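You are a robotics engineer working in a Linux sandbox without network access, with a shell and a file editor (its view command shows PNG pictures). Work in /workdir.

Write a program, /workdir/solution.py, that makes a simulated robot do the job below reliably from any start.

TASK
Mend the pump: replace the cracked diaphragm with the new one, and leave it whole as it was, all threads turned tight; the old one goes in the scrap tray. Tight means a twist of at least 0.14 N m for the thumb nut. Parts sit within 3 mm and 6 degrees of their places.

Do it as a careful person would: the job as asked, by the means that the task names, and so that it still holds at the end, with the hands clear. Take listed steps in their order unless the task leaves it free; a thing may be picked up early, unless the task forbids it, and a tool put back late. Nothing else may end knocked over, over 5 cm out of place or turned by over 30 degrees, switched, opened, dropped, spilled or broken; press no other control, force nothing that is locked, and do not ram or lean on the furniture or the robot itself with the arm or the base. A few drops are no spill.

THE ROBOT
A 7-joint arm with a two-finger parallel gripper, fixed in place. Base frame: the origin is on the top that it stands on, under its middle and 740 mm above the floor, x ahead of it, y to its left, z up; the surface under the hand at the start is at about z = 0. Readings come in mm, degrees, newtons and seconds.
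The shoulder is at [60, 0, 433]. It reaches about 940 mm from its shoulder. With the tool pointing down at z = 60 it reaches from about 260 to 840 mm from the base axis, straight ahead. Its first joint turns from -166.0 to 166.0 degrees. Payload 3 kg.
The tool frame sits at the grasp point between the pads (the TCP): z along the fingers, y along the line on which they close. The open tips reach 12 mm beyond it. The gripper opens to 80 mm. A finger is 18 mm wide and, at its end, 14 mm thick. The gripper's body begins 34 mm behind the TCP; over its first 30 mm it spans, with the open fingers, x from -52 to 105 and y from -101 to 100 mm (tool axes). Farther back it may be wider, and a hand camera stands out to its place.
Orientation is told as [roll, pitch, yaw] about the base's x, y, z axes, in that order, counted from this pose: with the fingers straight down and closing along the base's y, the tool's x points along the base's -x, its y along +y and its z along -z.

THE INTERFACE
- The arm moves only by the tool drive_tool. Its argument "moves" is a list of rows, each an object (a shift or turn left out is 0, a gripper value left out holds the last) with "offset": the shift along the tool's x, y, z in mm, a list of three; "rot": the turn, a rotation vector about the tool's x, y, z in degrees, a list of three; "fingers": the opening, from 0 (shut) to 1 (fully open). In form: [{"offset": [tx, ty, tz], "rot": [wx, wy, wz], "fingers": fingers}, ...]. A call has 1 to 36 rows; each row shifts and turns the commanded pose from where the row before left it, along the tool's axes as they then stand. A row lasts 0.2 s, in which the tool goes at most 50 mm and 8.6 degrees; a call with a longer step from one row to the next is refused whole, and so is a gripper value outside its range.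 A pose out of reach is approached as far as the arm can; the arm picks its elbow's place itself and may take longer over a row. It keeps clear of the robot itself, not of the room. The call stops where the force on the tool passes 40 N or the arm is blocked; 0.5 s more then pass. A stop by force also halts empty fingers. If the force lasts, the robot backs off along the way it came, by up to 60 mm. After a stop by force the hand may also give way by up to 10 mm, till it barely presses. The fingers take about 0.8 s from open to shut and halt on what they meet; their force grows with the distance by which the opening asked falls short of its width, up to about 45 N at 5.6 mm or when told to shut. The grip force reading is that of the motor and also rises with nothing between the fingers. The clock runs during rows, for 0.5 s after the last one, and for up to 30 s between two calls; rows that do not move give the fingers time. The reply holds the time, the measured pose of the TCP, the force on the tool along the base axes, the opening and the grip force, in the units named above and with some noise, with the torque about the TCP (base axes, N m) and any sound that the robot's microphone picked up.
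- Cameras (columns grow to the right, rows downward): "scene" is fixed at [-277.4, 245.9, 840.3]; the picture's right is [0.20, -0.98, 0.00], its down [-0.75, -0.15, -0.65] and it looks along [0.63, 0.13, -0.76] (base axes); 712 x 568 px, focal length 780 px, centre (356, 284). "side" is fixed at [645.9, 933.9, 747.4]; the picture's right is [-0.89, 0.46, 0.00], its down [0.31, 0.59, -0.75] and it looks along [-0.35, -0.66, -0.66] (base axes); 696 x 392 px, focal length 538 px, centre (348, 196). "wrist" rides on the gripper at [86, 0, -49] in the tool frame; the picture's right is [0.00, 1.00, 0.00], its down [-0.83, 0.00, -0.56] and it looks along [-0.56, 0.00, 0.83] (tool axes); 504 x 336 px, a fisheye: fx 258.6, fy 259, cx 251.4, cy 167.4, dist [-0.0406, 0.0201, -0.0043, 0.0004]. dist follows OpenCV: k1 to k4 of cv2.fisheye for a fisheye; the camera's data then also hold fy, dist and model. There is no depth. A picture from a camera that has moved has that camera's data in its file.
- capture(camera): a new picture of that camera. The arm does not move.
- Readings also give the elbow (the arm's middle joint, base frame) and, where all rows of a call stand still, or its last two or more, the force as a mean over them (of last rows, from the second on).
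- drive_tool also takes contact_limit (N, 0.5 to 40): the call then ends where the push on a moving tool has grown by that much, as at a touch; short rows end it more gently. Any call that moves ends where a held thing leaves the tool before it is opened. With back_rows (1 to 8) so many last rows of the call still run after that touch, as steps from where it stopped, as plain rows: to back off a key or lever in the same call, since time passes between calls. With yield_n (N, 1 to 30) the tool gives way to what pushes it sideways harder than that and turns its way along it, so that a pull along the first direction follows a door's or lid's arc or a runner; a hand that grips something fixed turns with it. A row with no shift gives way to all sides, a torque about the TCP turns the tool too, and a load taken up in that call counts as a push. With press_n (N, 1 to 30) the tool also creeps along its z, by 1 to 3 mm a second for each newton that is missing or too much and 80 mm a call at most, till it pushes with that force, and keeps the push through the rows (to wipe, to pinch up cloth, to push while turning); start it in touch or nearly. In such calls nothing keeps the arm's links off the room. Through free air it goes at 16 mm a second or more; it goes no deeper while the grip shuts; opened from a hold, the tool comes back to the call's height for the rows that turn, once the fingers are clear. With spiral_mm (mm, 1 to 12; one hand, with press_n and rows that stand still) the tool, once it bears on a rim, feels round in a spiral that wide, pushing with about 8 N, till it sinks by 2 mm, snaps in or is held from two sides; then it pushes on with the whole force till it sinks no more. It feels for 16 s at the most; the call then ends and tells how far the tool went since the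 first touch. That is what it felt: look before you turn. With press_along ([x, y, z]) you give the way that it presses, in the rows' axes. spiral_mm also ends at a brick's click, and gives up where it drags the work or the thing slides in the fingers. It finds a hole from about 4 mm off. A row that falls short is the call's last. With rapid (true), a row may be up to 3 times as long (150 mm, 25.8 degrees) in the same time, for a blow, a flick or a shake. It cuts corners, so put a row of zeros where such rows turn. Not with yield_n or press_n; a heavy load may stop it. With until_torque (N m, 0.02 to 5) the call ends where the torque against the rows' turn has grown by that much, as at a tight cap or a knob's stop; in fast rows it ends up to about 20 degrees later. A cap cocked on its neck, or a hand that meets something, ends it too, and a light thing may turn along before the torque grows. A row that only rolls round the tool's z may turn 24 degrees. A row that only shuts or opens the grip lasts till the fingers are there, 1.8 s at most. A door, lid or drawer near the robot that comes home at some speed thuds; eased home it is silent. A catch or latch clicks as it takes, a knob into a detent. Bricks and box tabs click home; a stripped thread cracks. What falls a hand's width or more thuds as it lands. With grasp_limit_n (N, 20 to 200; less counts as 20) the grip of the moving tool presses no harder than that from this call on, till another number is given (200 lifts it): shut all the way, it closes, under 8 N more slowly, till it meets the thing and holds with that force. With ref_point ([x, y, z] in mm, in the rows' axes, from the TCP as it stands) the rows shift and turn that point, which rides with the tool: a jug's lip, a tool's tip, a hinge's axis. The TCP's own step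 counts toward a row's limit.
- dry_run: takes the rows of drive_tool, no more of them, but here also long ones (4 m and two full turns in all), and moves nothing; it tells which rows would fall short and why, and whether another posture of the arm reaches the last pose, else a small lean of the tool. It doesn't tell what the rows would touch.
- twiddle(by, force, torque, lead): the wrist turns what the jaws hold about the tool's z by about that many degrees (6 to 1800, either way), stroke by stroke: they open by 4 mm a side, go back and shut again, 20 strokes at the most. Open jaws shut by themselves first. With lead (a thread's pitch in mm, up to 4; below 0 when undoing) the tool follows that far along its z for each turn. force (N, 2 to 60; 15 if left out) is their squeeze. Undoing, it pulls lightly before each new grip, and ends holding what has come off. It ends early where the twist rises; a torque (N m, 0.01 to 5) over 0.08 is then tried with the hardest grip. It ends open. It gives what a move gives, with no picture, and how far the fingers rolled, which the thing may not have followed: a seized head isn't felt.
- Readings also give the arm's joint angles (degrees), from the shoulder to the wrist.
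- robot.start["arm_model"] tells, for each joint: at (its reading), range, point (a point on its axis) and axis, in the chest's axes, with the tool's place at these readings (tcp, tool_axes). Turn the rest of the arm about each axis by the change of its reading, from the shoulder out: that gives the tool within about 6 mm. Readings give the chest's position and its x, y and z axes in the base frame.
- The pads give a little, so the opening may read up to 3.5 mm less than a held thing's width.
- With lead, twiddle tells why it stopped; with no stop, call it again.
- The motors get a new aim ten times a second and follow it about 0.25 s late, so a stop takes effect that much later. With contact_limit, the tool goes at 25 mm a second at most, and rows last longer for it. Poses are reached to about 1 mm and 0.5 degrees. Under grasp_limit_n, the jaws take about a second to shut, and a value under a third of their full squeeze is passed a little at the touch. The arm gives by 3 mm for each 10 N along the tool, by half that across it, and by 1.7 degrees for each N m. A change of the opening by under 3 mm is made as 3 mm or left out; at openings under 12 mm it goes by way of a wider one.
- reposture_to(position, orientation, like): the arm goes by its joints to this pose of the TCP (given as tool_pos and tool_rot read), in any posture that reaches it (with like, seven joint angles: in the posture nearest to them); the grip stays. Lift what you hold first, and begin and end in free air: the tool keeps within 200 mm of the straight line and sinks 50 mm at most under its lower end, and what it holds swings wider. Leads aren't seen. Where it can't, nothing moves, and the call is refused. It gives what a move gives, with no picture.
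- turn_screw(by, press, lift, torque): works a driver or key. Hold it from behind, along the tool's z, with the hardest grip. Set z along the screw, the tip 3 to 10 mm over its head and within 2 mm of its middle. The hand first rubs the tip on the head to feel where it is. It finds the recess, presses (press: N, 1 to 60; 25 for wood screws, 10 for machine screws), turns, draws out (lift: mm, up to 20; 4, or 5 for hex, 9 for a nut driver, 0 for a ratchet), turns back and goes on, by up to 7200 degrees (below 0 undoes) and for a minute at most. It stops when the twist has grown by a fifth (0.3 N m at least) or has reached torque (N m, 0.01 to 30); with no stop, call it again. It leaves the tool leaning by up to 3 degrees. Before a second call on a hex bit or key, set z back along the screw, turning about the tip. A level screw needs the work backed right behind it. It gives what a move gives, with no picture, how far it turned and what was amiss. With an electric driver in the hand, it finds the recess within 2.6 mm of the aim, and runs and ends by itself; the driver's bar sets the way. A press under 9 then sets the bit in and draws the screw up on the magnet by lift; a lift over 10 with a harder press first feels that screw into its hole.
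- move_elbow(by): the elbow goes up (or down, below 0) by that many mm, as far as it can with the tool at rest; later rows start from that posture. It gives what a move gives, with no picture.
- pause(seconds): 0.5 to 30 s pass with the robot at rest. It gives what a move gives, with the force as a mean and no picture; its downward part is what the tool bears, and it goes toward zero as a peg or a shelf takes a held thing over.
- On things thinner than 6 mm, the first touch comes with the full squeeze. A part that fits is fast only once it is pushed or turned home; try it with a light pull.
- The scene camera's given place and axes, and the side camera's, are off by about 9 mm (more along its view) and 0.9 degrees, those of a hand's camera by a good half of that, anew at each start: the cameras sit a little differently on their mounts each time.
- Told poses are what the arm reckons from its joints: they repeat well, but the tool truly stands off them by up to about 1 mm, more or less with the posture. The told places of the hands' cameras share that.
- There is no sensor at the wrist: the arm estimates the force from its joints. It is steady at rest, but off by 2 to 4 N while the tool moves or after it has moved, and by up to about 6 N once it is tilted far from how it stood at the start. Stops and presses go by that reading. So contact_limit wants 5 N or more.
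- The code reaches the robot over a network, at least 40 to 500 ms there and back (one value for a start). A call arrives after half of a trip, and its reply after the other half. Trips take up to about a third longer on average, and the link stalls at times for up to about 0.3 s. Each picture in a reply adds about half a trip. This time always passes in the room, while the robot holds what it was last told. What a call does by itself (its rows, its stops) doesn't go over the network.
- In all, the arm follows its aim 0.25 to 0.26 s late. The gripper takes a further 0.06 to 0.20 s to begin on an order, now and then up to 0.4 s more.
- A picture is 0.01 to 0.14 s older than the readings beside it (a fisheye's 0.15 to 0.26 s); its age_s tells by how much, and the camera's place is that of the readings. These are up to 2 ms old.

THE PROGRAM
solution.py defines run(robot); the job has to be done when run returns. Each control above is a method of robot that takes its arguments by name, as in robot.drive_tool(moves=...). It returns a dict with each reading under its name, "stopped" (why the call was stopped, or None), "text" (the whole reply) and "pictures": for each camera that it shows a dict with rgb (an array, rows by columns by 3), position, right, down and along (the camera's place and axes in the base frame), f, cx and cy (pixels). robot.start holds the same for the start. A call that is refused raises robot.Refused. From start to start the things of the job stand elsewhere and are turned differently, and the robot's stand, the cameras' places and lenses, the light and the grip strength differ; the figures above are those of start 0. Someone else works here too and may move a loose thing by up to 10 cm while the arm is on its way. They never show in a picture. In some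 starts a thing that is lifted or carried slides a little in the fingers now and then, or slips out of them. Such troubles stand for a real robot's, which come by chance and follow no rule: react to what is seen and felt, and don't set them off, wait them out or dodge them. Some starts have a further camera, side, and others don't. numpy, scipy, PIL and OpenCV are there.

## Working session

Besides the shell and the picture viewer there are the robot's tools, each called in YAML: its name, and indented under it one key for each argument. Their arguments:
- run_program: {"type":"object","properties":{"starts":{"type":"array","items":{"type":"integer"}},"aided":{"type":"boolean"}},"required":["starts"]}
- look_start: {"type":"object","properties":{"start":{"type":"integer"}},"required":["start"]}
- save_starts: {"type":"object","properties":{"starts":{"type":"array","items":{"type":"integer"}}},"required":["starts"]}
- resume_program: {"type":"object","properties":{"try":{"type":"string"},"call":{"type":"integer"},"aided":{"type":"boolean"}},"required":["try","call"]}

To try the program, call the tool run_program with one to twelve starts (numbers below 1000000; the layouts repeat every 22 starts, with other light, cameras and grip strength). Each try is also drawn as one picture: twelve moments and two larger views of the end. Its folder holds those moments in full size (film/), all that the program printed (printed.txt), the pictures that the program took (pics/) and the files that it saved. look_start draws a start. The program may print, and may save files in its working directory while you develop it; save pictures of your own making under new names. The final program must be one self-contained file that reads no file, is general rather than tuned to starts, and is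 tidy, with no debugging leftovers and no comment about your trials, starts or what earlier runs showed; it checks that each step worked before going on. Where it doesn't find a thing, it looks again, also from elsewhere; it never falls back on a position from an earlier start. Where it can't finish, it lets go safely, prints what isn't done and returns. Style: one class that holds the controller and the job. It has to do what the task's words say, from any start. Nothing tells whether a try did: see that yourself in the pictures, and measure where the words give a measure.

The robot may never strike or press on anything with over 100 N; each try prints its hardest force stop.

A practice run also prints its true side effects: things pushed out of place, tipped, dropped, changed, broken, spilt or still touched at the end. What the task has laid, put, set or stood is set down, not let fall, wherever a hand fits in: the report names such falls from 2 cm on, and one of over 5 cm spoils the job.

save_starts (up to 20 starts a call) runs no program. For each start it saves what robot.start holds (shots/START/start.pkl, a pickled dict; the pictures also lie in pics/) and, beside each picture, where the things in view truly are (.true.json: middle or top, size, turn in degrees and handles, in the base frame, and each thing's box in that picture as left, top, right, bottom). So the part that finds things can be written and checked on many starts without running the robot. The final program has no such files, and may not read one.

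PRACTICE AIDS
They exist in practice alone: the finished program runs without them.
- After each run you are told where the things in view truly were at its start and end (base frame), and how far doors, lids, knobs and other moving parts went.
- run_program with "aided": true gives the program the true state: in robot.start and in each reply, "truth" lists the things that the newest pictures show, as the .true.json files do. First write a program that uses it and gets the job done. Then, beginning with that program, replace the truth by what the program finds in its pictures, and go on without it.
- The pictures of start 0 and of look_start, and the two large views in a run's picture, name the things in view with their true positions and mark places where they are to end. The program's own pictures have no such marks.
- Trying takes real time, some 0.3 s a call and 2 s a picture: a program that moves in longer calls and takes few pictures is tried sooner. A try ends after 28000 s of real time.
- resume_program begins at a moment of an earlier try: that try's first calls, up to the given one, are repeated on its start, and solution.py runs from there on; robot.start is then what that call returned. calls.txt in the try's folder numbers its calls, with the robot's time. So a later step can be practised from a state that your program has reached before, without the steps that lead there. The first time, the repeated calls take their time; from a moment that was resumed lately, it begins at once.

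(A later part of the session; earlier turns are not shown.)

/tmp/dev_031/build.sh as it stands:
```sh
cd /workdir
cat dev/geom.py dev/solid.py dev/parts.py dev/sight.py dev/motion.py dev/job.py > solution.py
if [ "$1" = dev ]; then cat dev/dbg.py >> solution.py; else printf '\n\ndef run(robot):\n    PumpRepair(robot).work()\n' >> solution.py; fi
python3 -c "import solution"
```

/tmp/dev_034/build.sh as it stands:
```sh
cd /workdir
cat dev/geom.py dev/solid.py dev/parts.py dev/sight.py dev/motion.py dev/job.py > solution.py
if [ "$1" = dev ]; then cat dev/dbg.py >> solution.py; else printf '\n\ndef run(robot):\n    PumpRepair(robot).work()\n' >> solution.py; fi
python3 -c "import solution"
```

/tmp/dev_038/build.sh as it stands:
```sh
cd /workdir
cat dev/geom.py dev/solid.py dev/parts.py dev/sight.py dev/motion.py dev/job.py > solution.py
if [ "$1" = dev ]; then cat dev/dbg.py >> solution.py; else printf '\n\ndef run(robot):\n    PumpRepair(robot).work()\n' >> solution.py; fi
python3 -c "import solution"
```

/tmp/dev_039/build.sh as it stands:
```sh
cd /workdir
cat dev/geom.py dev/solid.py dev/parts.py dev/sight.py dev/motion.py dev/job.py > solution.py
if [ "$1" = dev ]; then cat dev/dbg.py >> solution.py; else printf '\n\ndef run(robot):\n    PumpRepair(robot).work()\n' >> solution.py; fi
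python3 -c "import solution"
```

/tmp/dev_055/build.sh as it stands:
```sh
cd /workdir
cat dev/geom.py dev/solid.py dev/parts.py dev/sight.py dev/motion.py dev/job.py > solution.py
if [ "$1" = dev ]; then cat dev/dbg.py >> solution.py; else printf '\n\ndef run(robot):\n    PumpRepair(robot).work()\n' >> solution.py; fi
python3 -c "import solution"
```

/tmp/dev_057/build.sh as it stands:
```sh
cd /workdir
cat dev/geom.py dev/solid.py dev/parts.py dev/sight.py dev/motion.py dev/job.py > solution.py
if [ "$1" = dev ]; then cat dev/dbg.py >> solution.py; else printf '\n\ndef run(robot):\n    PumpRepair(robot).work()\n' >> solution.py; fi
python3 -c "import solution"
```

```bash
cd /workdir; sh dev/build.sh; wc -l solution.py; awk 'length>120' solution.py | wc -l; grep -n -E "open\(|pickle|truth|Dbg|imwrite|np\.save" solution.py; python3 -m pyflakes solution.py 2>&1 | head; cp solution.py /tmp/solution_061.py; cp -r dev /tmp/dev_061; sed -n 1,420p solution.py
```

```text
1818 solution.py
0
python3.13: No module named pyflakes
"""Mends a diaphragm pump: thumb nuts, head and valve plate off, the diaphragm swapped, all built up and made tight.

Things are found by fitting simple solids to the edges in the cameras' pictures. Each handling step is checked by
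sight or by feel and is done over if it failed. Lengths are in mm, angles in degrees, poses 4 x 4 in the base frame.
"""
import contextlib
import functools
import itertools
import math
import re
from types import SimpleNamespace as Record

import cv2
import numpy as np
from scipy import ndimage
from scipy.optimize import least_squares
from scipy.spatial.distance import cdist
from scipy.spatial.transform import Rotation
from scipy.stats import siegelslopes

# ---------------------------------------------------------------- poses

UP = np.array([0.0, 0.0, 1.0])
FINGERS_DOWN = np.diag([-1.0, 1.0, -1.0])


def wrap(angle, period=360.0):
    return (angle + period / 2) % period - period / 2


def polar(radius, angle, z=0.0):
    return np.array([radius * math.cos(math.radians(angle)), radius * math.sin(math.radians(angle)), z])


def bearing(v):
    return math.degrees(math.atan2(v[1], v[0]))


def unit(v):
    return v / np.maximum(np.linalg.norm(v, axis=-1, keepdims=True), 1e-9)


def frame(place=(0, 0, 0), turn=(0, 0, 0)):
    """A 4 x 4 pose from a place and a rotation vector in degrees."""
    pose = np.eye(4)
    pose[:3, :3] = Rotation.from_rotvec(turn, degrees=True).as_matrix()
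    pose[:3, 3] = place
    return pose


def level(place, yaw):
    return frame(place, (0, 0, yaw))


def hand_at(place, yaw, lean=0.0):
    """The tool pointing down; a positive lean tips the hand away from its camera's side."""
    pose = level(place, yaw) @ frame(turn=(0, lean, 0))
    pose[:3, :3] = pose[:3, :3] @ FINGERS_DOWN
    return pose


def inverse(pose):
    out = np.eye(4)
    out[:3, :3] = pose[:3, :3].T
    out[:3, 3] = -pose[:3, :3].T @ pose[:3, 3]
    return out


def apply(pose, points):
    return np.asarray(points, float) @ pose[:3, :3].T + pose[:3, 3]


def shifted(pose, by):
    return frame(by) @ pose


def yaw_of(pose):
    return bearing(pose[:3, 1]) - 90.0


def tilt_of(pose):
    return angle_between(pose[:3, 2], UP)


def angle_between(a, b):
    return math.degrees(math.acos(np.clip(unit(a) @ unit(b), -1, 1)))


def turn_between(a, b):
    """The rotation vector, in degrees and in a's axes, that turns a into b."""
    return Rotation.from_matrix(a[:3, :3].T @ b[:3, :3]).as_rotvec(degrees=True)


def alike(a, b):
    """Tells whether two poses are about the same."""
    return math.dist(a[:3, 3], b[:3, 3]) < 15 and np.linalg.norm(turn_between(a, b)) < 17


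# ---------------------------------------------------------------- cameras

def colour_of(rgb):
    """Brightness and two hues of each pixel, against the picture's middling grey."""
    rgb = np.asarray(rgb, np.float32)[..., :3] + 3
    top = rgb.max(2)
    neutral = (rgb.min(2) > 0.75 * top) & (top > 60)
    rgb = rgb / (np.median(rgb[neutral], 0) if neutral.any() else 128)
    mean = rgb.mean(2)
    return np.dstack([0.35 * np.log(mean), *(-np.diff(rgb, axis=2).transpose(2, 0, 1) / (mean + 0.1))])


def make_view(picture):
    """A picture with its camera's pose and lens."""
    pose = np.eye(4)
    u, _, vt = np.linalg.svd(np.array([picture['right'], picture['down'], picture['along']], float).T)
    pose[:3, :3] = u @ vt
    pose[:3, 3] = picture['position']
    light = (np.asarray(picture['rgb'], np.float32)[..., :3] / 255) ** 1.8
    return Record(colour=colour_of(picture['rgb']), light=light, pose=pose, hand=[], dist=picture.get('dist'),
                  focal=np.array([picture['f'], picture.get('fy', picture['f'])], float),
                  centre=np.array([picture['cx'], picture['cy']], float))


def fisheye_gain(view, theta):
    k, t = view.dist, theta * theta
    return 1 + t * (k[0] + t * (k[1] + t * (k[2] + t * k[3])))


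def to_pixels(view, q):
    """Pixels of points given in the camera's own axes."""
    if view.dist is None:
        return view.centre + view.focal * q[..., :2] / np.maximum(q[..., 2:], 1e-3)
    r = np.hypot(q[..., 0], q[..., 1]) + 1e-9
    theta = np.arctan2(r, q[..., 2])
    return view.centre + view.focal * q[..., :2] * (theta * fisheye_gain(view, theta) / r)[..., None]


def to_rays(view, pixels):
    """Unit rays, in the camera's own axes, through pixels."""
    m = (np.asarray(pixels, float) - view.centre) / view.focal
    if view.dist is None:
        return unit(np.concatenate([m, np.ones_like(m[..., :1])], -1))
    bent = theta = np.linalg.norm(m, axis=-1, keepdims=True) + 1e-9
    for _ in range(4):
        theta = bent / fisheye_gain(view, theta)
    return np.concatenate([m / bent * np.sin(theta), np.cos(theta)], -1)


def project(view, points):
    return to_pixels(view, apply(inverse(view.pose), points))


def sight_lines(view, pixels):
    return to_rays(view, pixels) @ view.pose[:3, :3].T


def on_plane(view, pixels, z):
    """Where the lines of sight through pixels meet a height."""
    eye, rays = view.pose[:3, 3], sight_lines(view, pixels)
    return eye + rays * (z - eye[2]) / np.minimum(rays[..., 2:], -1e-3)


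def sample(image, pixels):
    """Bilinear samples of an image at pixels of any shape; zero outside it."""
    flat = np.asarray(pixels, np.float32).reshape(-1, 2)
    count, width = len(flat), 1024
    grid = np.zeros((count // width + 1, width, 2), np.float32)
    grid.reshape(-1, 2)[:count] = flat
    out = cv2.remap(image, grid, None, cv2.INTER_LINEAR, borderMode=cv2.BORDER_CONSTANT)
    return out.reshape((-1,) + image.shape[2:])[:count].reshape(np.shape(pixels)[:-1] + image.shape[2:])


# ---------------------------------------------------------------- solids

# Paints as (brightness, red against green, green against blue), all measured against the bench.
# No edges are expected against the paint 'hand', which also stands for whatever has no telling colour.
COLOURS = {'bench': (-0.02, 0, 0), 'grey': (-0.08, 0, 0), 'slate': (-0.17, 0, 0), 'black': (-0.4, 0, 0),
           'hole': (-0.55, 0, 0), 'white': (0.11, 0.03, 0.03), 'brown': (-0.2, 0.27, 0.25), 'brass': (-0.1, 0.3, 0.55),
           'yellow': (-0.1, 0.29, 0.8), 'orange': (-0.1, 0.86, 0.45), 'blue': (-0.2, -0.35, -0.63),
           'paper': (0.09, 0.05, 0.07), 'hand': (0, 0, 0)}
PAINTS = tuple(COLOURS)
PALETTE = np.array(list(COLOURS.values()))


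def rod(paint, place, radius, length, turn=(0, 0, 0)):
    return paint, frame(place, turn), (radius, radius, length), True


def block(paint, place, half_x, half_y, height, yaw=0.0):
    return paint, level(place, yaw), (half_x, half_y, height), False


def solid(pieces):
    """Rods and blocks, each rising along its own z, gathered into one body."""
    paints, poses, sizes, rounds = zip(*pieces)
    return Record(paint=np.array([PAINTS.index(p) for p in paints]), pose=np.array(poses),
                  size=np.array(sizes, float), round=np.array(rounds))


def joined(placed):
    """One body from (body, pose) pairs."""
    return Record(paint=np.concatenate([b.paint for b, _ in placed]),
                  pose=np.concatenate([pose @ b.pose for b, pose in placed]),
                  size=np.concatenate([b.size for b, _ in placed]),
                  round=np.concatenate([b.round for b, _ in placed]))


def cast(body, eye, rays):
    """For each ray: the distance to the body, the piece that is hit (-1 for none) and whether on an end face."""
    axes = body.pose[:, :3, :3].astype(np.float32)
    start = np.einsum('mj,mjk->km', eye - body.pose[:, :3, 3], axes).astype(np.float32)
    step = [rays.astype(np.float32) @ axes[:, :, k].T + np.float32(1e-7) for k in range(3)]
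    size = body.size.T.astype(np.float32)

    def slab(k, low, high):
        a, b = (low - start[k]) / step[k], (high - start[k]) / step[k]
        return np.minimum(a, b), np.maximum(a, b)

    with np.errstate(divide='ignore', invalid='ignore'):
        z_in, z_out = slab(2, 0, size[2])
        (x_in, x_out), (y_in, y_out) = slab(0, -size[0], size[0]), slab(1, -size[1], size[1])
        a = step[0] ** 2 + step[1] ** 2
        middle = -(start[0] * step[0] + start[1] * step[1]) / a
        half = np.sqrt(size[0] ** 2 / a - ((start[0] * step[1] - start[1] * step[0]) / a) ** 2)
        side_in = np.where(body.round, middle - half, np.maximum(x_in, y_in))
        side_out = np.where(body.round, middle + half, np.minimum(x_out, y_out))
        enter = np.maximum(side_in, z_in)
        enter = np.where((enter < np.minimum(side_out, z_out)) & (enter > 0), enter, np.inf)
    piece = enter.argmin(1)
    each = np.arange(len(rays))
    distance = enter[each, piece]
    return distance, np.where(np.isfinite(distance), piece, -1), z_in[each, piece] > side_in[each, piece]


def outlines(body, eye, spacing):
    """Points along the rims, edges and silhouettes of every piece, with their directions and pieces."""
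    points, tangents, owners = [], [], []

    def line(a, b):
        count = int(np.linalg.norm(np.subtract(b, a)) / spacing)
        part = (np.arange(count)[:, None] + 0.5) / max(count, 1)
        return a + part * np.subtract(b, a), np.tile(unit(np.subtract(b, a)), (count, 1))

    for k, (pose, (sx, sy, height), is_round) in enumerate(zip(body.pose, body.size, body.round)):
        levels = (height,) if height < 0.5 else (0.0, height)
        if is_round:
            angle = np.linspace(0, 2 * np.pi, max(12, int(2 * np.pi * sx / spacing)), endpoint=False)
            ring = np.stack([np.cos(angle), np.sin(angle), 0 * angle], 1)
            curves = [(sx * ring + z * UP, ring[:, [1, 0, 2]] * [-1, 1, 0]) for z in levels]
            seen_from = apply(inverse(pose), eye)
            spread = math.degrees(math.acos(min(1.0, sx / max(math.hypot(*seen_from[:2]), 1e-6))))
            feet = [polar(sx, bearing(seen_from) + sign * spread) for sign in (-1, 1)]
        else:
            feet = [np.array([sx * i, sy * j, 0.0]) for i, j in ((1, 1), (-1, 1), (-1, -1), (1, -1))]
            curves = [line(feet[i - 1] + z * UP, feet[i] + z * UP) for i in range(4) for z in levels]
        curves += [line(foot, foot + height * UP) for foot in feet]
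        points.append(apply(pose, np.concatenate([c[0] for c in curves])))
        tangents.append(np.concatenate([c[1] for c in curves]) @ pose[:3, :3].T)
        owners.append(np.full(len(points[-1]), k))
    return np.concatenate(points), np.concatenate(tangents), np.concatenate(owners)


def visible_edges(view, body, pose, around=()):
    """The edges of a body at a pose that a view shows as a change of paint, with the other bodies around it.

    Each has a point in the body's frame, a pixel, a normal and the change of colour along that normal.
    """
    eye = view.pose[:3, 3]
    scene = joined([(body, pose), *around, *view.hand])
    spacing = max(1.0, 2.5 * np.linalg.norm(pose[:3, 3] - eye) / view.focal[0])
    points, tangents, owner = outlines(joined([(body, pose)]), eye, spacing)
    pixels = project(view, points)
    along = unit(project(view, points + 0.2 * tangents) - pixels)
    normal = np.stack([-along[:, 1], along[:, 0]], 1)
    reach = np.linalg.norm(points - eye, axis=1)
    sides = [cast(scene, eye, sight_lines(view, pixels + s * 0.6 * normal)) for s in (-1, 1)]
    (far_a, piece_a, _), (far_b, piece_b, _) = sides
    paint_a, paint_b = (np.where(p < 0, 0, scene.paint[p]) for p in (piece_a, piece_b))
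    keep = ((piece_a == owner) & (far_b > reach - 1.5)) | ((piece_b == owner) & (far_a > reach - 1.5))
    change = PALETTE[paint_b] - PALETTE[paint_a]
    keep &= (np.linalg.norm(change, axis=1) > 0.1) & (np.maximum(paint_a, paint_b) != PAINTS.index('hand'))
    keep &= np.all((pixels > 3) & (pixels < np.array(view.colour.shape[1::-1]) - 4), axis=1)
    return Record(point=apply(inverse(pose), points[keep]), pixel=pixels[keep], normal=normal[keep],
                  change=change[keep])


def skeleton(body):
    """Points all over a body's edges."""
    if not hasattr(body, 'skeleton'):
        body.skeleton = outlines(body, 1e4 * UP, 6.0)[0]
    return body.skeleton


def rested(body, pose, top):
    """The pose, raised or lowered until the body rests on a top."""
    return shifted(pose, (top - apply(pose, skeleton(body))[:, 2].min()) * UP)


def distances(body, points):
    """How far each point lies outside the body; below zero within it."""
    q = np.einsum('nmj,mjk->nmk', points[:, None] - body.pose[:, :3, 3], body.pose[:, :3, :3])
    across = np.where(body.round, np.hypot(q[..., 0], q[..., 1]) - body.size[:, 0],
                      (np.abs(q[..., :2]) - body.size[:, :2]).max(-1))
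    return np.maximum(across, np.maximum(-q[..., 2], q[..., 2] - body.size[:, 2])).min(1)


# ---------------------------------------------------------------- the things, each with its origin amid its underside

LUGS = (90.0, 210.0, 330.0)
STUD_CIRCLE, NUT_HEAD = 40.0, 21.0
LIKELY = 0.5  # the score from which a fit is believed


def lugged(paint, height, holes=True):
    """The pieces of a round plate with a lug for each stud."""
    pieces = [rod(paint, (0, 0, 0), 28.4, height)]
    for a in LUGS:
        pieces += [rod(paint, polar(STUD_CIRCLE, a), 7.5, height), block(paint, polar(32, a), 6, 5.2, height, a)]
        if holes:
            pieces += [rod('hole', polar(STUD_CIRCLE, a, z), 3.1, 0.05) for z in (-0.05, height)]
    return pieces


def diaphragm(paint):
    return solid(lugged(paint, 12) + [rod('white', polar(15, a + 180, 12), 7.3, 0.3) for a in LUGS])


NUT = solid([rod('brass', (0, 0, 0), 5.75, 16.2), rod('brass', (0, 0, 16.2), 12.3, 9.8)]
            + [rod('hole', (0, 0, z), 2.1, 0.05) for z in (-0.05, 26)])
RING = solid([rod('orange', (0, 0, 0), 27, 4.6), rod('hand', (0, 0, 4.6), 23, 0.02)])
BARE_VALVE = solid(lugged('white', 12.2) + [rod('white', (0, 0, 12.2), 19, 4.45)]
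                   + [rod('black', polar(12, a + 180, 16.65), 4.8, 0.05) for a in LUGS])
VALVE = joined([(BARE_VALVE, frame()), (RING, frame(12 * UP))])
HEAD = solid(lugged('black', 8) + [rod('black', (0, 0, 8), 23.3, 12.3), rod('black', (0, 0, 8), 21, 15)]
             + [rod('slate', (s * 22, 0, 14.7), 5.5, 24, (0, s * 90, 0)) for s in (-1, 1)]
             + [block('grey', (0, 0, 23), 13, 1.8, 0.05)])
MOTOR = solid([block('grey', (0, 0, 0), 70, 55, 5), rod('grey', (0, 0, 5), 36, 10), rod('black', (0, 0, 15), 29, 50)]
              + [(p, shifted(q, 65 * UP), s, r) for p, q, s, r in lugged('grey', 15, False)]
              + [rod('grey', polar(STUD_CIRCLE, a, 80), 2.5, 45) for a in LUGS])
OLD, NEW = diaphragm('brown'), diaphragm('blue')
TRAY = solid([block('yellow', (0, 0, 0), 75, 65, 4)] + [block('yellow', (s * 73, 0, 0), 2, 65, 28) for s in (-1, 1)]
             + [block('yellow', (0, s * 63, 0), 75, 2, 28) for s in (-1, 1)])
LEAFLET = solid([('paper', frame(turn=(-28, 0, 0)), (210, 1.5, 301), False), block('hand', (0, 72, 0), 208, 70, 2)])
PUMP = joined([(MOTOR, frame()), (OLD, frame(80 * UP)), (VALVE, frame(92 * UP)), (HEAD, frame(109 * UP))]
              + [(NUT, frame(polar(STUD_CIRCLE, a, 118))) for a in LUGS])


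@functools.lru_cache(maxsize=32)
def hand(opening, camera=True):
    """The gripper with its wrist, in the tool's frame; its camera is left out where it is the one that looks."""
    pieces = [block('hand', (0, 0, -100), 32, 102, 66), block('hand', (-39, 0, -100), 14, 18, 66),
              block('hand', (0, 0, -250), 46, 46, 150), block('hand', (16, 16, -160), 46, 46, 60)]
    if camera:
        pieces += [block('hand', (87, 0, -66), 19, 15, 32), block('hand', (50, 0, -70), 19, 10, 16)]
    for side in (-1, 1):
        pieces += [block('hand', (0, side * (opening / 2 + 7), -12), 9, 7, 24),
                   block('hand', (0, side * (opening / 2 + 17), -34), 11, 13, 22)]
    return solid(pieces)


def thing(name, body, paint, across, height, **traits):
    """Something loose on the bench, and what is known of where it is.

    The paint is that of the patch that gives it away, and across is the least and the most width of that patch.
    """
    usual = dict(
        seat=None,                      # the height of its underside in the whole pump
        repeat=120.0,                   # the turn after which it looks the same
        lies=(0, 180),                  # the tilts at which it comes to rest on a top
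        lodges=(18, 38, 60, 142, 162),  # further tilts, on or against other things
        likely=LIKELY,                  # the score that a fit of it needs to be believed
        sure=0.72,                      # the score of a fit that needs no second look
        width=56.0,                     # between the fingers
        grip=14.2,                      # the height of the TCP over its underside
        sinks=0.0,                      # how far it drops into its seat once let go
        rolls=0.0,                      # how far it is apt to roll after a fall
        elbow_room=57.0)                # the radius of bench that it needs
    state = dict(
        pose=None,
        astray=False,                   # its pose is no more than a guess
        fell=False,                     # it has left the hand without being set down
        shunned=[])                     # grips that have failed
    return Record(name=name, body=body, paint=paint, across=across, height=height, **{**usual, **traits}, **state)


# ---------------------------------------------------------------- finding solids in pictures

# How far a fit is likely to shift and turn a pose, along and about the base's axes.
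ON_A_TOP = (30, 30, 0, 0, 0, 30)
LOOSE = (10, 10, 4, 6, 6, 10)
ADRIFT = (15, 15, 15, 20, 20, 20)
MOUNT_PLAY = (6, 6, 10, 1, 1, 1)  # the same for the hand's camera, in its own axes
STAND_REACH, NO_LIMIT = 290.0, 1000.0


def blobs(view, paint, known=()):
    """The middle pixel and the width in pixels of each patch of a paint that known bodies do not account for."""
    colour = cv2.GaussianBlur(view.colour, (0, 0), 0.8)
    if paint == 'black':
        mask = (colour[..., 0] < -0.23) & (np.abs(colour[..., 1:]).max(2) < 0.12)
    elif paint == 'white':
        bright = np.clip(128 + 250 * colour[..., 0], 0, 255).astype(np.uint8)
        mask = (bright > cv2.medianBlur(bright, 121) + 19.0) & (np.abs(colour[..., 1:]).max(2) < 0.12)
    else:
        hue, wanted = colour[..., 1:], np.array(COLOURS[paint][1:])
        strength = np.linalg.norm(hue, axis=2)
        mask = (strength > 0.6 * np.linalg.norm(wanted)) & (hue @ unit(wanted) > 0.975 * strength)
        mask &= (strength < 1.35 * np.linalg.norm(wanted)) & (colour[..., 0] > -0.6)
        if paint == 'brass':
            mask &= hue @ unit(wanted) > hue @ unit(np.array(COLOURS['yellow'][1:]))
    if known and mask.any():
        scene, explained = joined([*known, *view.hand]), np.zeros_like(mask)
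        rays = sight_lines(view, np.argwhere(mask)[:, ::-1])
        far, piece, _ = cast(scene, view.pose[:3, 3], rays)
        hit = np.array(PAINTS)[scene.paint[piece]]
        printed = (hit == 'paper') & (view.pose[2, 3] + far * rays[:, 2] > 35)
        explained[mask] = (piece >= 0) & ((hit == paint) | (hit == 'hand') | printed)
        mask &= ~ndimage.binary_dilation(explained, iterations=3)
    mask = cv2.morphologyEx(mask.astype(np.uint8), cv2.MORPH_CLOSE, np.ones((3, 3), np.uint8))
    _, _, stats, middles = cv2.connectedComponentsWithStats(mask)
    areas = stats[1:, cv2.CC_STAT_AREA]
```

run_program:
  starts: [253,254,255,256,257,258,259,260,261,262,263,264]

```text
start 253: the program ran to its end; ended at 1135 s after 535 calls; force stops 0; side effects: none; picture: runs/061_start253/film.png
truly, at the start (base frame, mm): new diaphragm middle [506.0, 488.0, 6.0], turned 116.0 degrees; valve plate middle [477.0, 301.0, 100.0], turned -135.0 degrees; seal ring middle [470.0, 307.0, 107.0], turned -135.0 degrees; pump head middle [477.0, 301.0, 121.0], turned -135.0 degrees; thumb nut middle [499.0, 279.0, 131.0], turned -135.0 degrees; thumb nut middle [481.0, 346.0, 131.0], turned -135.0 degrees; thumb nut middle [432.0, 297.0, 131.0], turned -135.0 degrees; cracked diaphragm middle [477.0, 301.0, 86.0], turned -135.0 degrees; scrap top [293.0, 60.0, 4.0], turned -132.0 degrees
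truly, at the end (base frame, mm): new diaphragm middle [461.0, 305.0, 86.0], turned 105.0 degrees; valve plate middle [478.0, 301.0, 100.0], turned -135.0 degrees; seal ring middle [471.0, 308.0, 106.0], turned -134.0 degrees; pump head middle [477.0, 301.0, 120.0], turned -134.0 degrees; thumb nut middle [499.0, 279.0, 130.0], turned 149.0 degrees; thumb nut middle [481.0, 346.0, 130.0], turned 174.0 degrees; thumb nut middle [432.0, 297.0, 130.0], turned 173.0 degrees; cracked diaphragm middle [317.0, 68.0, 10.0], turned 154.0 degrees; scrap top [293.0, 60.0, 4.0], turned -132.0 degrees; leaflet middle [715.0, 140.0, 133.0], turned -118.0 degrees; scrap tray middle [293.0, 60.0, 14.0], turned -132.0 degrees
The thumb nut slipped from the fingers.
The pump is mended.

start 254: the program ran to its end; ended at 823 s after 414 calls; force stops 0; side effects: none; picture: runs/061_start254/film.png
truly, at the start (base frame, mm): new diaphragm middle [486.0, 484.0, 6.0], turned -9.0 degrees; valve plate middle [406.0, 371.0, 100.0], turned -135.0 degrees; seal ring middle [400.0, 378.0, 107.0], turned -135.0 degrees; pump head middle [406.0, 371.0, 121.0], turned -135.0 degrees; thumb nut middle [428.0, 350.0, 131.0], turned -135.0 degrees; thumb nut middle [410.0, 417.0, 131.0], turned -135.0 degrees; thumb nut middle [361.0, 368.0, 131.0], turned -135.0 degrees; cracked diaphragm middle [406.0, 371.0, 86.0], turned -135.0 degrees; scrap top [223.0, 131.0, 4.0], turned -132.0 degrees; scrap tray middle [223.0, 131.0, 14.0], turned -132.0 degrees
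truly, at the end (base frame, mm): new diaphragm middle [391.0, 376.0, 86.0], turned 105.0 degrees; valve plate middle [407.0, 371.0, 100.0], turned -135.0 degrees; seal ring middle [401.0, 378.0, 107.0], turned -135.0 degrees; pump head middle [406.0, 372.0, 121.0], turned -135.0 degrees; thumb nut middle [428.0, 350.0, 130.0], turned -33.0 degrees; thumb nut middle [446.0, 72.0, 10.0], turned -88.0 degrees; thumb nut middle [520.0, 556.0, 13.0], turned 49.0 degrees; cracked diaphragm middle [237.0, 146.0, 10.0], turned 146.0 degrees; scrap top [223.0, 131.0, 4.0], turned -132.0 degrees; scrap tray middle [223.0, 131.0, 14.0], turned -132.0 degrees; leaflet middle [642.0, 280.0, 133.0], turned -148.0 degrees
The thumb nut slipped from the fingers.
The thumb nut slipped from the fingers.
Stopped: the thumb nut is not to be found. Not done: turn the thumb nuts tight.

start 255: the program ran to its end; ended at 880 s after 525 calls; force stops 0; side effects: none; picture: runs/061_start255/film.png
truly, at the start (base frame, mm): new diaphragm middle [269.0, 242.0, 6.0], turned -87.0 degrees; valve plate middle [336.0, 371.0, 100.0], turned 45.0 degrees; seal ring middle [343.0, 364.0, 107.0], turned 45.0 degrees; pump head middle [336.0, 371.0, 121.0], turned 45.0 degrees; thumb nut middle [315.0, 392.0, 131.0], turned 45.0 degrees; thumb nut middle [333.0, 326.0, 131.0], turned 45.0 degrees; thumb nut middle [382.0, 375.0, 131.0], turned 45.0 degrees; cracked diaphragm middle [336.0, 371.0, 86.0], turned 45.0 degrees; scrap top [520.0, 612.0, 4.0], turned 48.0 degrees; leaflet middle [203.0, 684.0, 133.0], turned 42.0 degrees
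truly, at the end (base frame, mm): new diaphragm middle [352.0, 367.0, 86.0], turned -75.0 degrees; valve plate middle [336.0, 372.0, 100.0], turned 45.0 degrees; seal ring middle [343.0, 365.0, 106.0], turned 45.0 degrees; pump head middle [336.0, 371.0, 120.0], turned 45.0 degrees; thumb nut middle [315.0, 392.0, 130.0], turned -46.0 degrees; thumb nut middle [333.0, 326.0, 130.0], turned -19.0 degrees; thumb nut middle [382.0, 375.0, 130.0], turned -23.0 degrees; cracked diaphragm middle [504.0, 609.0, 10.0], turned 68.0 degrees; scrap top [520.0, 612.0, 4.0], turned 48.0 degrees; leaflet middle [203.0, 684.0, 133.0], turned 42.0 degrees; scrap tray middle [520.0, 612.0, 14.0], turned 48.0 degrees
The pump is mended.

start 256: the program ran to its end; ended at 932 s after 520 calls; force stops 0; side effects: none; picture: runs/061_start256/film.png
truly, at the start (base frame, mm): new diaphragm middle [517.0, 205.0, 6.0], turned 17.0 degrees; valve plate middle [477.0, 301.0, 100.0], turned -135.0 degrees; seal ring middle [470.0, 307.0, 107.0], turned -135.0 degrees; pump head middle [477.0, 301.0, 121.0], turned -135.0 degrees; thumb nut middle [499.0, 279.0, 131.0], turned -135.0 degrees; thumb nut middle [481.0, 346.0, 131.0], turned -135.0 degrees; thumb nut middle [432.0, 297.0, 131.0], turned -135.0 degrees; cracked diaphragm middle [477.0, 301.0, 86.0], turned -135.0 degrees; scrap top [293.0, 60.0, 4.0], turned -132.0 degrees; scrap tray middle [293.0, 60.0, 14.0], turned -132.0 degrees
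truly, at the end (base frame, mm): new diaphragm middle [473.0, 317.0, 86.0], turned -15.0 degrees; valve plate middle [478.0, 301.0, 100.0], turned -135.0 degrees; seal ring middle [471.0, 308.0, 106.0], turned -135.0 degrees; pump head middle [477.0, 300.0, 120.0], turned -135.0 degrees; thumb nut middle [499.0, 279.0, 130.0], turned -160.0 degrees; thumb nut middle [481.0, 346.0, 130.0], turned -175.0 degrees; thumb nut middle [432.0, 297.0, 130.0], turned -178.0 degrees; cracked diaphragm middle [308.0, 59.0, 10.0], turned 150.0 degrees; scrap top [293.0, 60.0, 4.0], turned -132.0 degrees; leaflet middle [633.0, 45.0, 133.0], turned -138.0 degrees; scrap tray middle [293.0, 60.0, 14.0], turned -132.0 degrees
The pump is mended.

start 257: the program ran to its end; ended at 1021 s after 545 calls; force stops 0; side effects: none; picture: runs/061_start257/film.png
truly, at the start (base frame, mm): new diaphragm middle [663.0, 486.0, 6.0], turned 79.0 degrees; valve plate middle [477.0, 301.0, 100.0], turned -135.0 degrees; seal ring middle [470.0, 307.0, 107.0], turned -135.0 degrees; pump head middle [477.0, 301.0, 121.0], turned -135.0 degrees; thumb nut middle [499.0, 279.0, 131.0], turned -135.0 degrees; thumb nut middle [481.0, 346.0, 131.0], turned -135.0 degrees; thumb nut middle [432.0, 297.0, 131.0], turned -135.0 degrees; cracked diaphragm middle [477.0, 301.0, 86.0], turned -135.0 degrees; scrap top [293.0, 60.0, 4.0], turned -132.0 degrees; filter carton middle [382.0, -318.0, 45.0], turned -139.0 degrees; scrap tray middle [293.0, 60.0, 14.0], turned -132.0 degrees; leaflet middle [697.0, 115.0, 133.0], turned -124.0 degrees
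truly, at the end (base frame, mm): new diaphragm middle [462.0, 305.0, 86.0], turned 105.0 degrees; valve plate middle [477.0, 301.0, 100.0], turned -135.0 degrees; seal ring middle [471.0, 308.0, 106.0], turned -133.0 degrees; pump head middle [476.0, 301.0, 120.0], turned -135.0 degrees; thumb nut middle [499.0, 279.0, 130.0], turned 135.0 degrees; thumb nut middle [481.0, 346.0, 130.0], turned 176.0 degrees; thumb nut middle [432.0, 297.0, 130.0], turned 174.0 degrees; cracked diaphragm middle [316.0, 67.0, 10.0], turned 152.0 degrees; scrap top [293.0, 60.0, 4.0], turned -132.0 degrees; leaflet middle [697.0, 115.0, 133.0], turned -124.0 degrees; scrap tray middle [293.0, 60.0, 14.0], turned -132.0 degrees
The pump head slipped from the fingers.
The pump is mended.

start 258: the program ran to its end; ended at 998 s after 521 calls; force stops 0; side effects: none; picture: runs/061_start258/film.png
truly, at the start (base frame, mm): new diaphragm middle [295.0, -125.0, 6.0], turned 108.0 degrees; valve plate middle [450.0, -75.0, 100.0], turned 0.0 degrees; seal ring middle [450.0, -85.0, 107.0], turned 0.0 degrees; pump head middle [450.0, -75.0, 121.0], turned 0.0 degrees; thumb nut middle [450.0, -45.0, 131.0], turned 0.0 degrees; thumb nut middle [415.0, -105.0, 131.0], turned 0.0 degrees; thumb nut middle [485.0, -105.0, 131.0], turned 0.0 degrees; cracked diaphragm middle [450.0, -75.0, 86.0], turned 0.0 degrees; scrap top [750.0, -35.0, 4.0], turned 3.0 degrees
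truly, at the end (base frame, mm): new diaphragm middle [442.0, -90.0, 86.0], turned 120.0 degrees; valve plate middle [450.0, -76.0, 100.0], turned 0.0 degrees; pump head middle [450.0, -76.0, 120.0], turned 0.0 degrees; thumb nut middle [450.0, -45.0, 130.0], turned -77.0 degrees; thumb nut middle [415.0, -105.0, 130.0], turned -49.0 degrees; thumb nut middle [485.0, -105.0, 130.0], turned -54.0 degrees; cracked diaphragm middle [748.0, -26.0, 10.0], turned 12.0 degrees; scrap top [750.0, -35.0, 4.0], turned 3.0 degrees; leaflet middle [458.0, 230.0, 133.0], turned -2.0 degrees; scrap tray middle [750.0, -35.0, 14.0], turned 3.0 degrees
The pump is mended.

start 259: the program ran to its end; ended at 1043 s after 532 calls; force stops 0; side effects: none; picture: runs/061_start259/film.png
truly, at the start (base frame, mm): new diaphragm middle [454.0, 484.0, 6.0], turned 134.0 degrees; valve plate middle [406.0, 371.0, 100.0], turned -135.0 degrees; seal ring middle [400.0, 378.0, 107.0], turned -135.0 degrees; pump head middle [406.0, 371.0, 121.0], turned -135.0 degrees; thumb nut middle [428.0, 350.0, 131.0], turned -135.0 degrees; thumb nut middle [410.0, 417.0, 131.0], turned -135.0 degrees; thumb nut middle [361.0, 368.0, 131.0], turned -135.0 degrees; cracked diaphragm middle [406.0, 371.0, 86.0], turned -135.0 degrees; scrap top [223.0, 131.0, 4.0], turned -132.0 degrees
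truly, at the end (base frame, mm): new diaphragm middle [391.0, 376.0, 86.0], turned 105.0 degrees; valve plate middle [407.0, 371.0, 100.0], turned -135.0 degrees; seal ring middle [400.0, 378.0, 106.0], turned -134.0 degrees; pump head middle [406.0, 371.0, 120.0], turned -135.0 degrees; thumb nut middle [428.0, 350.0, 130.0], turned 151.0 degrees; thumb nut middle [410.0, 417.0, 130.0], turned 176.0 degrees; thumb nut middle [361.0, 368.0, 130.0], turned 169.0 degrees; cracked diaphragm middle [246.0, 137.0, 10.0], turned 158.0 degrees; scrap top [223.0, 131.0, 4.0], turned -132.0 degrees; leaflet middle [612.0, 201.0, 133.0], turned -126.0 degrees; scrap tray middle [223.0, 131.0, 14.0], turned -132.0 degrees
The pump is mended.

start 260: the program ran to its end; ended at 1158 s after 636 calls; force stops 1, the hardest at 40 N; side effects: none; picture: runs/061_start260/film.png
truly, at the start (base frame, mm): new diaphragm middle [362.0, 259.0, 6.0], turned 116.0 degrees; valve plate middle [230.0, 336.0, 100.0], turned 45.0 degrees; seal ring middle [237.0, 329.0, 107.0], turned 45.0 degrees; pump head middle [230.0, 336.0, 121.0], turned 45.0 degrees; thumb nut middle [209.0, 357.0, 131.0], turned 45.0 degrees; thumb nut middle [226.0, 290.0, 131.0], turned 45.0 degrees; thumb nut middle [275.0, 339.0, 131.0], turned 45.0 degrees; cracked diaphragm middle [230.0, 336.0, 86.0], turned 45.0 degrees; scrap top [414.0, 576.0, 4.0], turned 48.0 degrees
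truly, at the end (base frame, mm): new diaphragm middle [231.0, 336.0, 86.0], turned 45.0 degrees; valve plate middle [230.0, 335.0, 100.0], turned 45.0 degrees; pump head middle [230.0, 335.0, 120.0], turned 45.0 degrees; thumb nut middle [209.0, 357.0, 130.0], turned 171.0 degrees; thumb nut middle [226.0, 290.0, 130.0], turned -55.0 degrees; thumb nut middle [275.0, 339.0, 130.0], turned -25.0 degrees; cracked diaphragm middle [406.0, 580.0, 10.0], turned 74.0 degrees; scrap top [414.0, 576.0, 4.0], turned 48.0 degrees; leaflet middle [62.0, 575.0, 133.0], turned 54.0 degrees; scrap tray middle [414.0, 576.0, 14.0], turned 48.0 degrees
The pump is mended.

start 261: the program ran to its end; ended at 1242 s after 572 calls; force stops 0; side effects: none; picture: runs/061_start261/film.png
truly, at the start (base frame, mm): new diaphragm middle [301.0, 222.0, 6.0], turned 71.0 degrees; valve plate middle [350.0, 125.0, 100.0], turned 0.0 degrees; seal ring middle [350.0, 115.0, 107.0], turned 0.0 degrees; pump head middle [350.0, 125.0, 121.0], turned 0.0 degrees; thumb nut middle [350.0, 155.0, 131.0], turned 0.0 degrees; thumb nut middle [315.0, 95.0, 131.0], turned 0.0 degrees; thumb nut middle [385.0, 95.0, 131.0], turned 0.0 degrees; cracked diaphragm middle [350.0, 125.0, 86.0], turned 0.0 degrees; scrap top [650.0, 165.0, 4.0], turned 3.0 degrees; scrap tray middle [650.0, 165.0, 14.0], turned 3.0 degrees
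truly, at the end (base frame, mm): new diaphragm middle [341.0, 110.0, 86.0], turned 120.0 degrees; valve plate middle [350.0, 125.0, 100.0], turned 0.0 degrees; pump head middle [350.0, 124.0, 120.0], turned 0.0 degrees; thumb nut middle [350.0, 155.0, 130.0], turned -112.0 degrees; thumb nut middle [315.0, 95.0, 130.0], turned -50.0 degrees; thumb nut middle [385.0, 95.0, 130.0], turned -60.0 degrees; cracked diaphragm middle [645.0, 173.0, 10.0], turned 33.0 degrees; scrap top [650.0, 165.0, 4.0], turned 3.0 degrees; leaflet middle [340.0, 441.0, 133.0], turned 5.0 degrees; scrap tray middle [650.0, 165.0, 14.0], turned 3.0 degrees
The thumb nut slipped from the fingers.
The pump is mended.

start 262: the program ran to its end; ended at 482 s after 299 calls; force stops 0; side effects: none; picture: runs/061_start262/film.png
truly, at the start (base frame, mm): new diaphragm middle [12.0, 347.0, 6.0], turned 13.0 degrees; valve plate middle [75.0, 500.0, 100.0], turned 90.0 degrees; pump head middle [75.0, 500.0, 121.0], turned 90.0 degrees; thumb nut middle [45.0, 500.0, 131.0], turned 90.0 degrees; thumb nut middle [105.0, 465.0, 131.0], turned 90.0 degrees; thumb nut middle [105.0, 535.0, 131.0], turned 90.0 degrees; cracked diaphragm middle [75.0, 500.0, 86.0], turned 90.0 degrees; scrap top [35.0, 800.0, 4.0], turned 93.0 degrees; leaflet middle [-222.0, 478.0, 133.0], turned 97.0 degrees
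truly, at the end (base frame, mm): new diaphragm middle [-47.0, 277.0, 6.0], turned 15.0 degrees; valve plate middle [148.0, 648.0, 8.0], turned 96.0 degrees; seal ring middle [158.0, 649.0, 15.0], turned 96.0 degrees; pump head middle [127.0, 341.0, 12.0], turned 93.0 degrees; thumb nut middle [34.0, 658.0, 13.0], turned -72.0 degrees; thumb nut middle [212.0, 394.0, 13.0], turned -90.0 degrees; thumb nut middle [225.0, 588.0, 13.0], turned -86.0 degrees; cracked diaphragm middle [24.0, 797.0, 10.0], turned 106.0 degrees; scrap top [32.0, 797.0, 4.0], turned 93.0 degrees; leaflet middle [-222.0, 478.0, 133.0], turned 97.0 degrees
Stopped: the new diaphragm lies where the hand cannot take it. Not done: fit the new diaphragm, the valve plate and the head; turn the thumb nuts tight.

start 263: the program ran to its end; ended at 786 s after 571 calls; force stops 0; side effects: none; picture: runs/061_start263/film.png
truly, at the start (base frame, mm): new diaphragm middle [313.0, 432.0, 6.0], turned -94.0 degrees; valve plate middle [230.0, 336.0, 100.0], turned 45.0 degrees; seal ring middle [237.0, 329.0, 107.0], turned 45.0 degrees; pump head middle [230.0, 336.0, 121.0], turned 45.0 degrees; thumb nut middle [209.0, 357.0, 131.0], turned 45.0 degrees; thumb nut middle [226.0, 290.0, 131.0], turned 45.0 degrees; thumb nut middle [275.0, 339.0, 131.0], turned 45.0 degrees; cracked diaphragm middle [230.0, 336.0, 86.0], turned 45.0 degrees; scrap top [414.0, 576.0, 4.0], turned 48.0 degrees; leaflet middle [85.0, 644.0, 133.0], turned 41.0 degrees; scrap tray middle [414.0, 576.0, 14.0], turned 48.0 degrees
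truly, at the end (base frame, mm): new diaphragm middle [235.0, 320.0, 86.0], turned 165.0 degrees; valve plate middle [61.0, 329.0, 8.0], turned 103.0 degrees; seal ring middle [66.0, 330.0, 17.0], turned 84.0 degrees; pump head middle [393.0, 367.0, 12.0], turned 63.0 degrees; thumb nut middle [468.0, 452.0, 13.0], turned -132.0 degrees; thumb nut middle [243.0, 495.0, 13.0], turned -105.0 degrees; thumb nut middle [393.0, 273.0, 13.0], turned -138.0 degrees; cracked diaphragm middle [404.0, 580.0, 10.0], turned 73.0 degrees; scrap top [414.0, 576.0, 4.0], turned 48.0 degrees; leaflet middle [85.0, 644.0, 133.0], turned 41.0 degrees
The valve plate slipped from the fingers.
Stopped: the valve plate would not go to its place. Not done: fit the new diaphragm, the valve plate and the head; turn the thumb nuts tight.

start 264: the program ran to its end; ended at 1016 s after 546 calls; force stops 0; side effects: none; picture: runs/061_start264/film.png
truly, at the start (base frame, mm): new diaphragm middle [294.0, 318.0, 6.0], turned -97.0 degrees; valve plate middle [406.0, 371.0, 100.0], turned -135.0 degrees; seal ring middle [400.0, 378.0, 107.0], turned -135.0 degrees; pump head middle [406.0, 371.0, 121.0], turned -135.0 degrees; thumb nut middle [428.0, 350.0, 131.0], turned -135.0 degrees; thumb nut middle [410.0, 417.0, 131.0], turned -135.0 degrees; thumb nut middle [361.0, 368.0, 131.0], turned -135.0 degrees; cracked diaphragm middle [406.0, 371.0, 86.0], turned -135.0 degrees; scrap top [223.0, 131.0, 4.0], turned -132.0 degrees; leaflet middle [609.0, 254.0, 133.0], turned -137.0 degrees; scrap tray middle [223.0, 131.0, 14.0], turned -132.0 degrees
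truly, at the end (base frame, mm): new diaphragm middle [403.0, 388.0, 86.0], turned -15.0 degrees; valve plate middle [407.0, 372.0, 100.0], turned -135.0 degrees; seal ring middle [401.0, 379.0, 106.0], turned -135.0 degrees; pump head middle [406.0, 372.0, 120.0], turned -135.0 degrees; thumb nut middle [428.0, 350.0, 130.0], turned 157.0 degrees; thumb nut middle [410.0, 417.0, 130.0], turned 168.0 degrees; thumb nut middle [361.0, 368.0, 130.0], turned 155.0 degrees; cracked diaphragm middle [236.0, 145.0, 10.0], turned 145.0 degrees; scrap top [223.0, 131.0, 4.0], turned -132.0 degrees; leaflet middle [609.0, 254.0, 133.0], turned -137.0 degrees; scrap tray middle [223.0, 131.0, 14.0], turned -132.0 degrees
The pump is mended.
```

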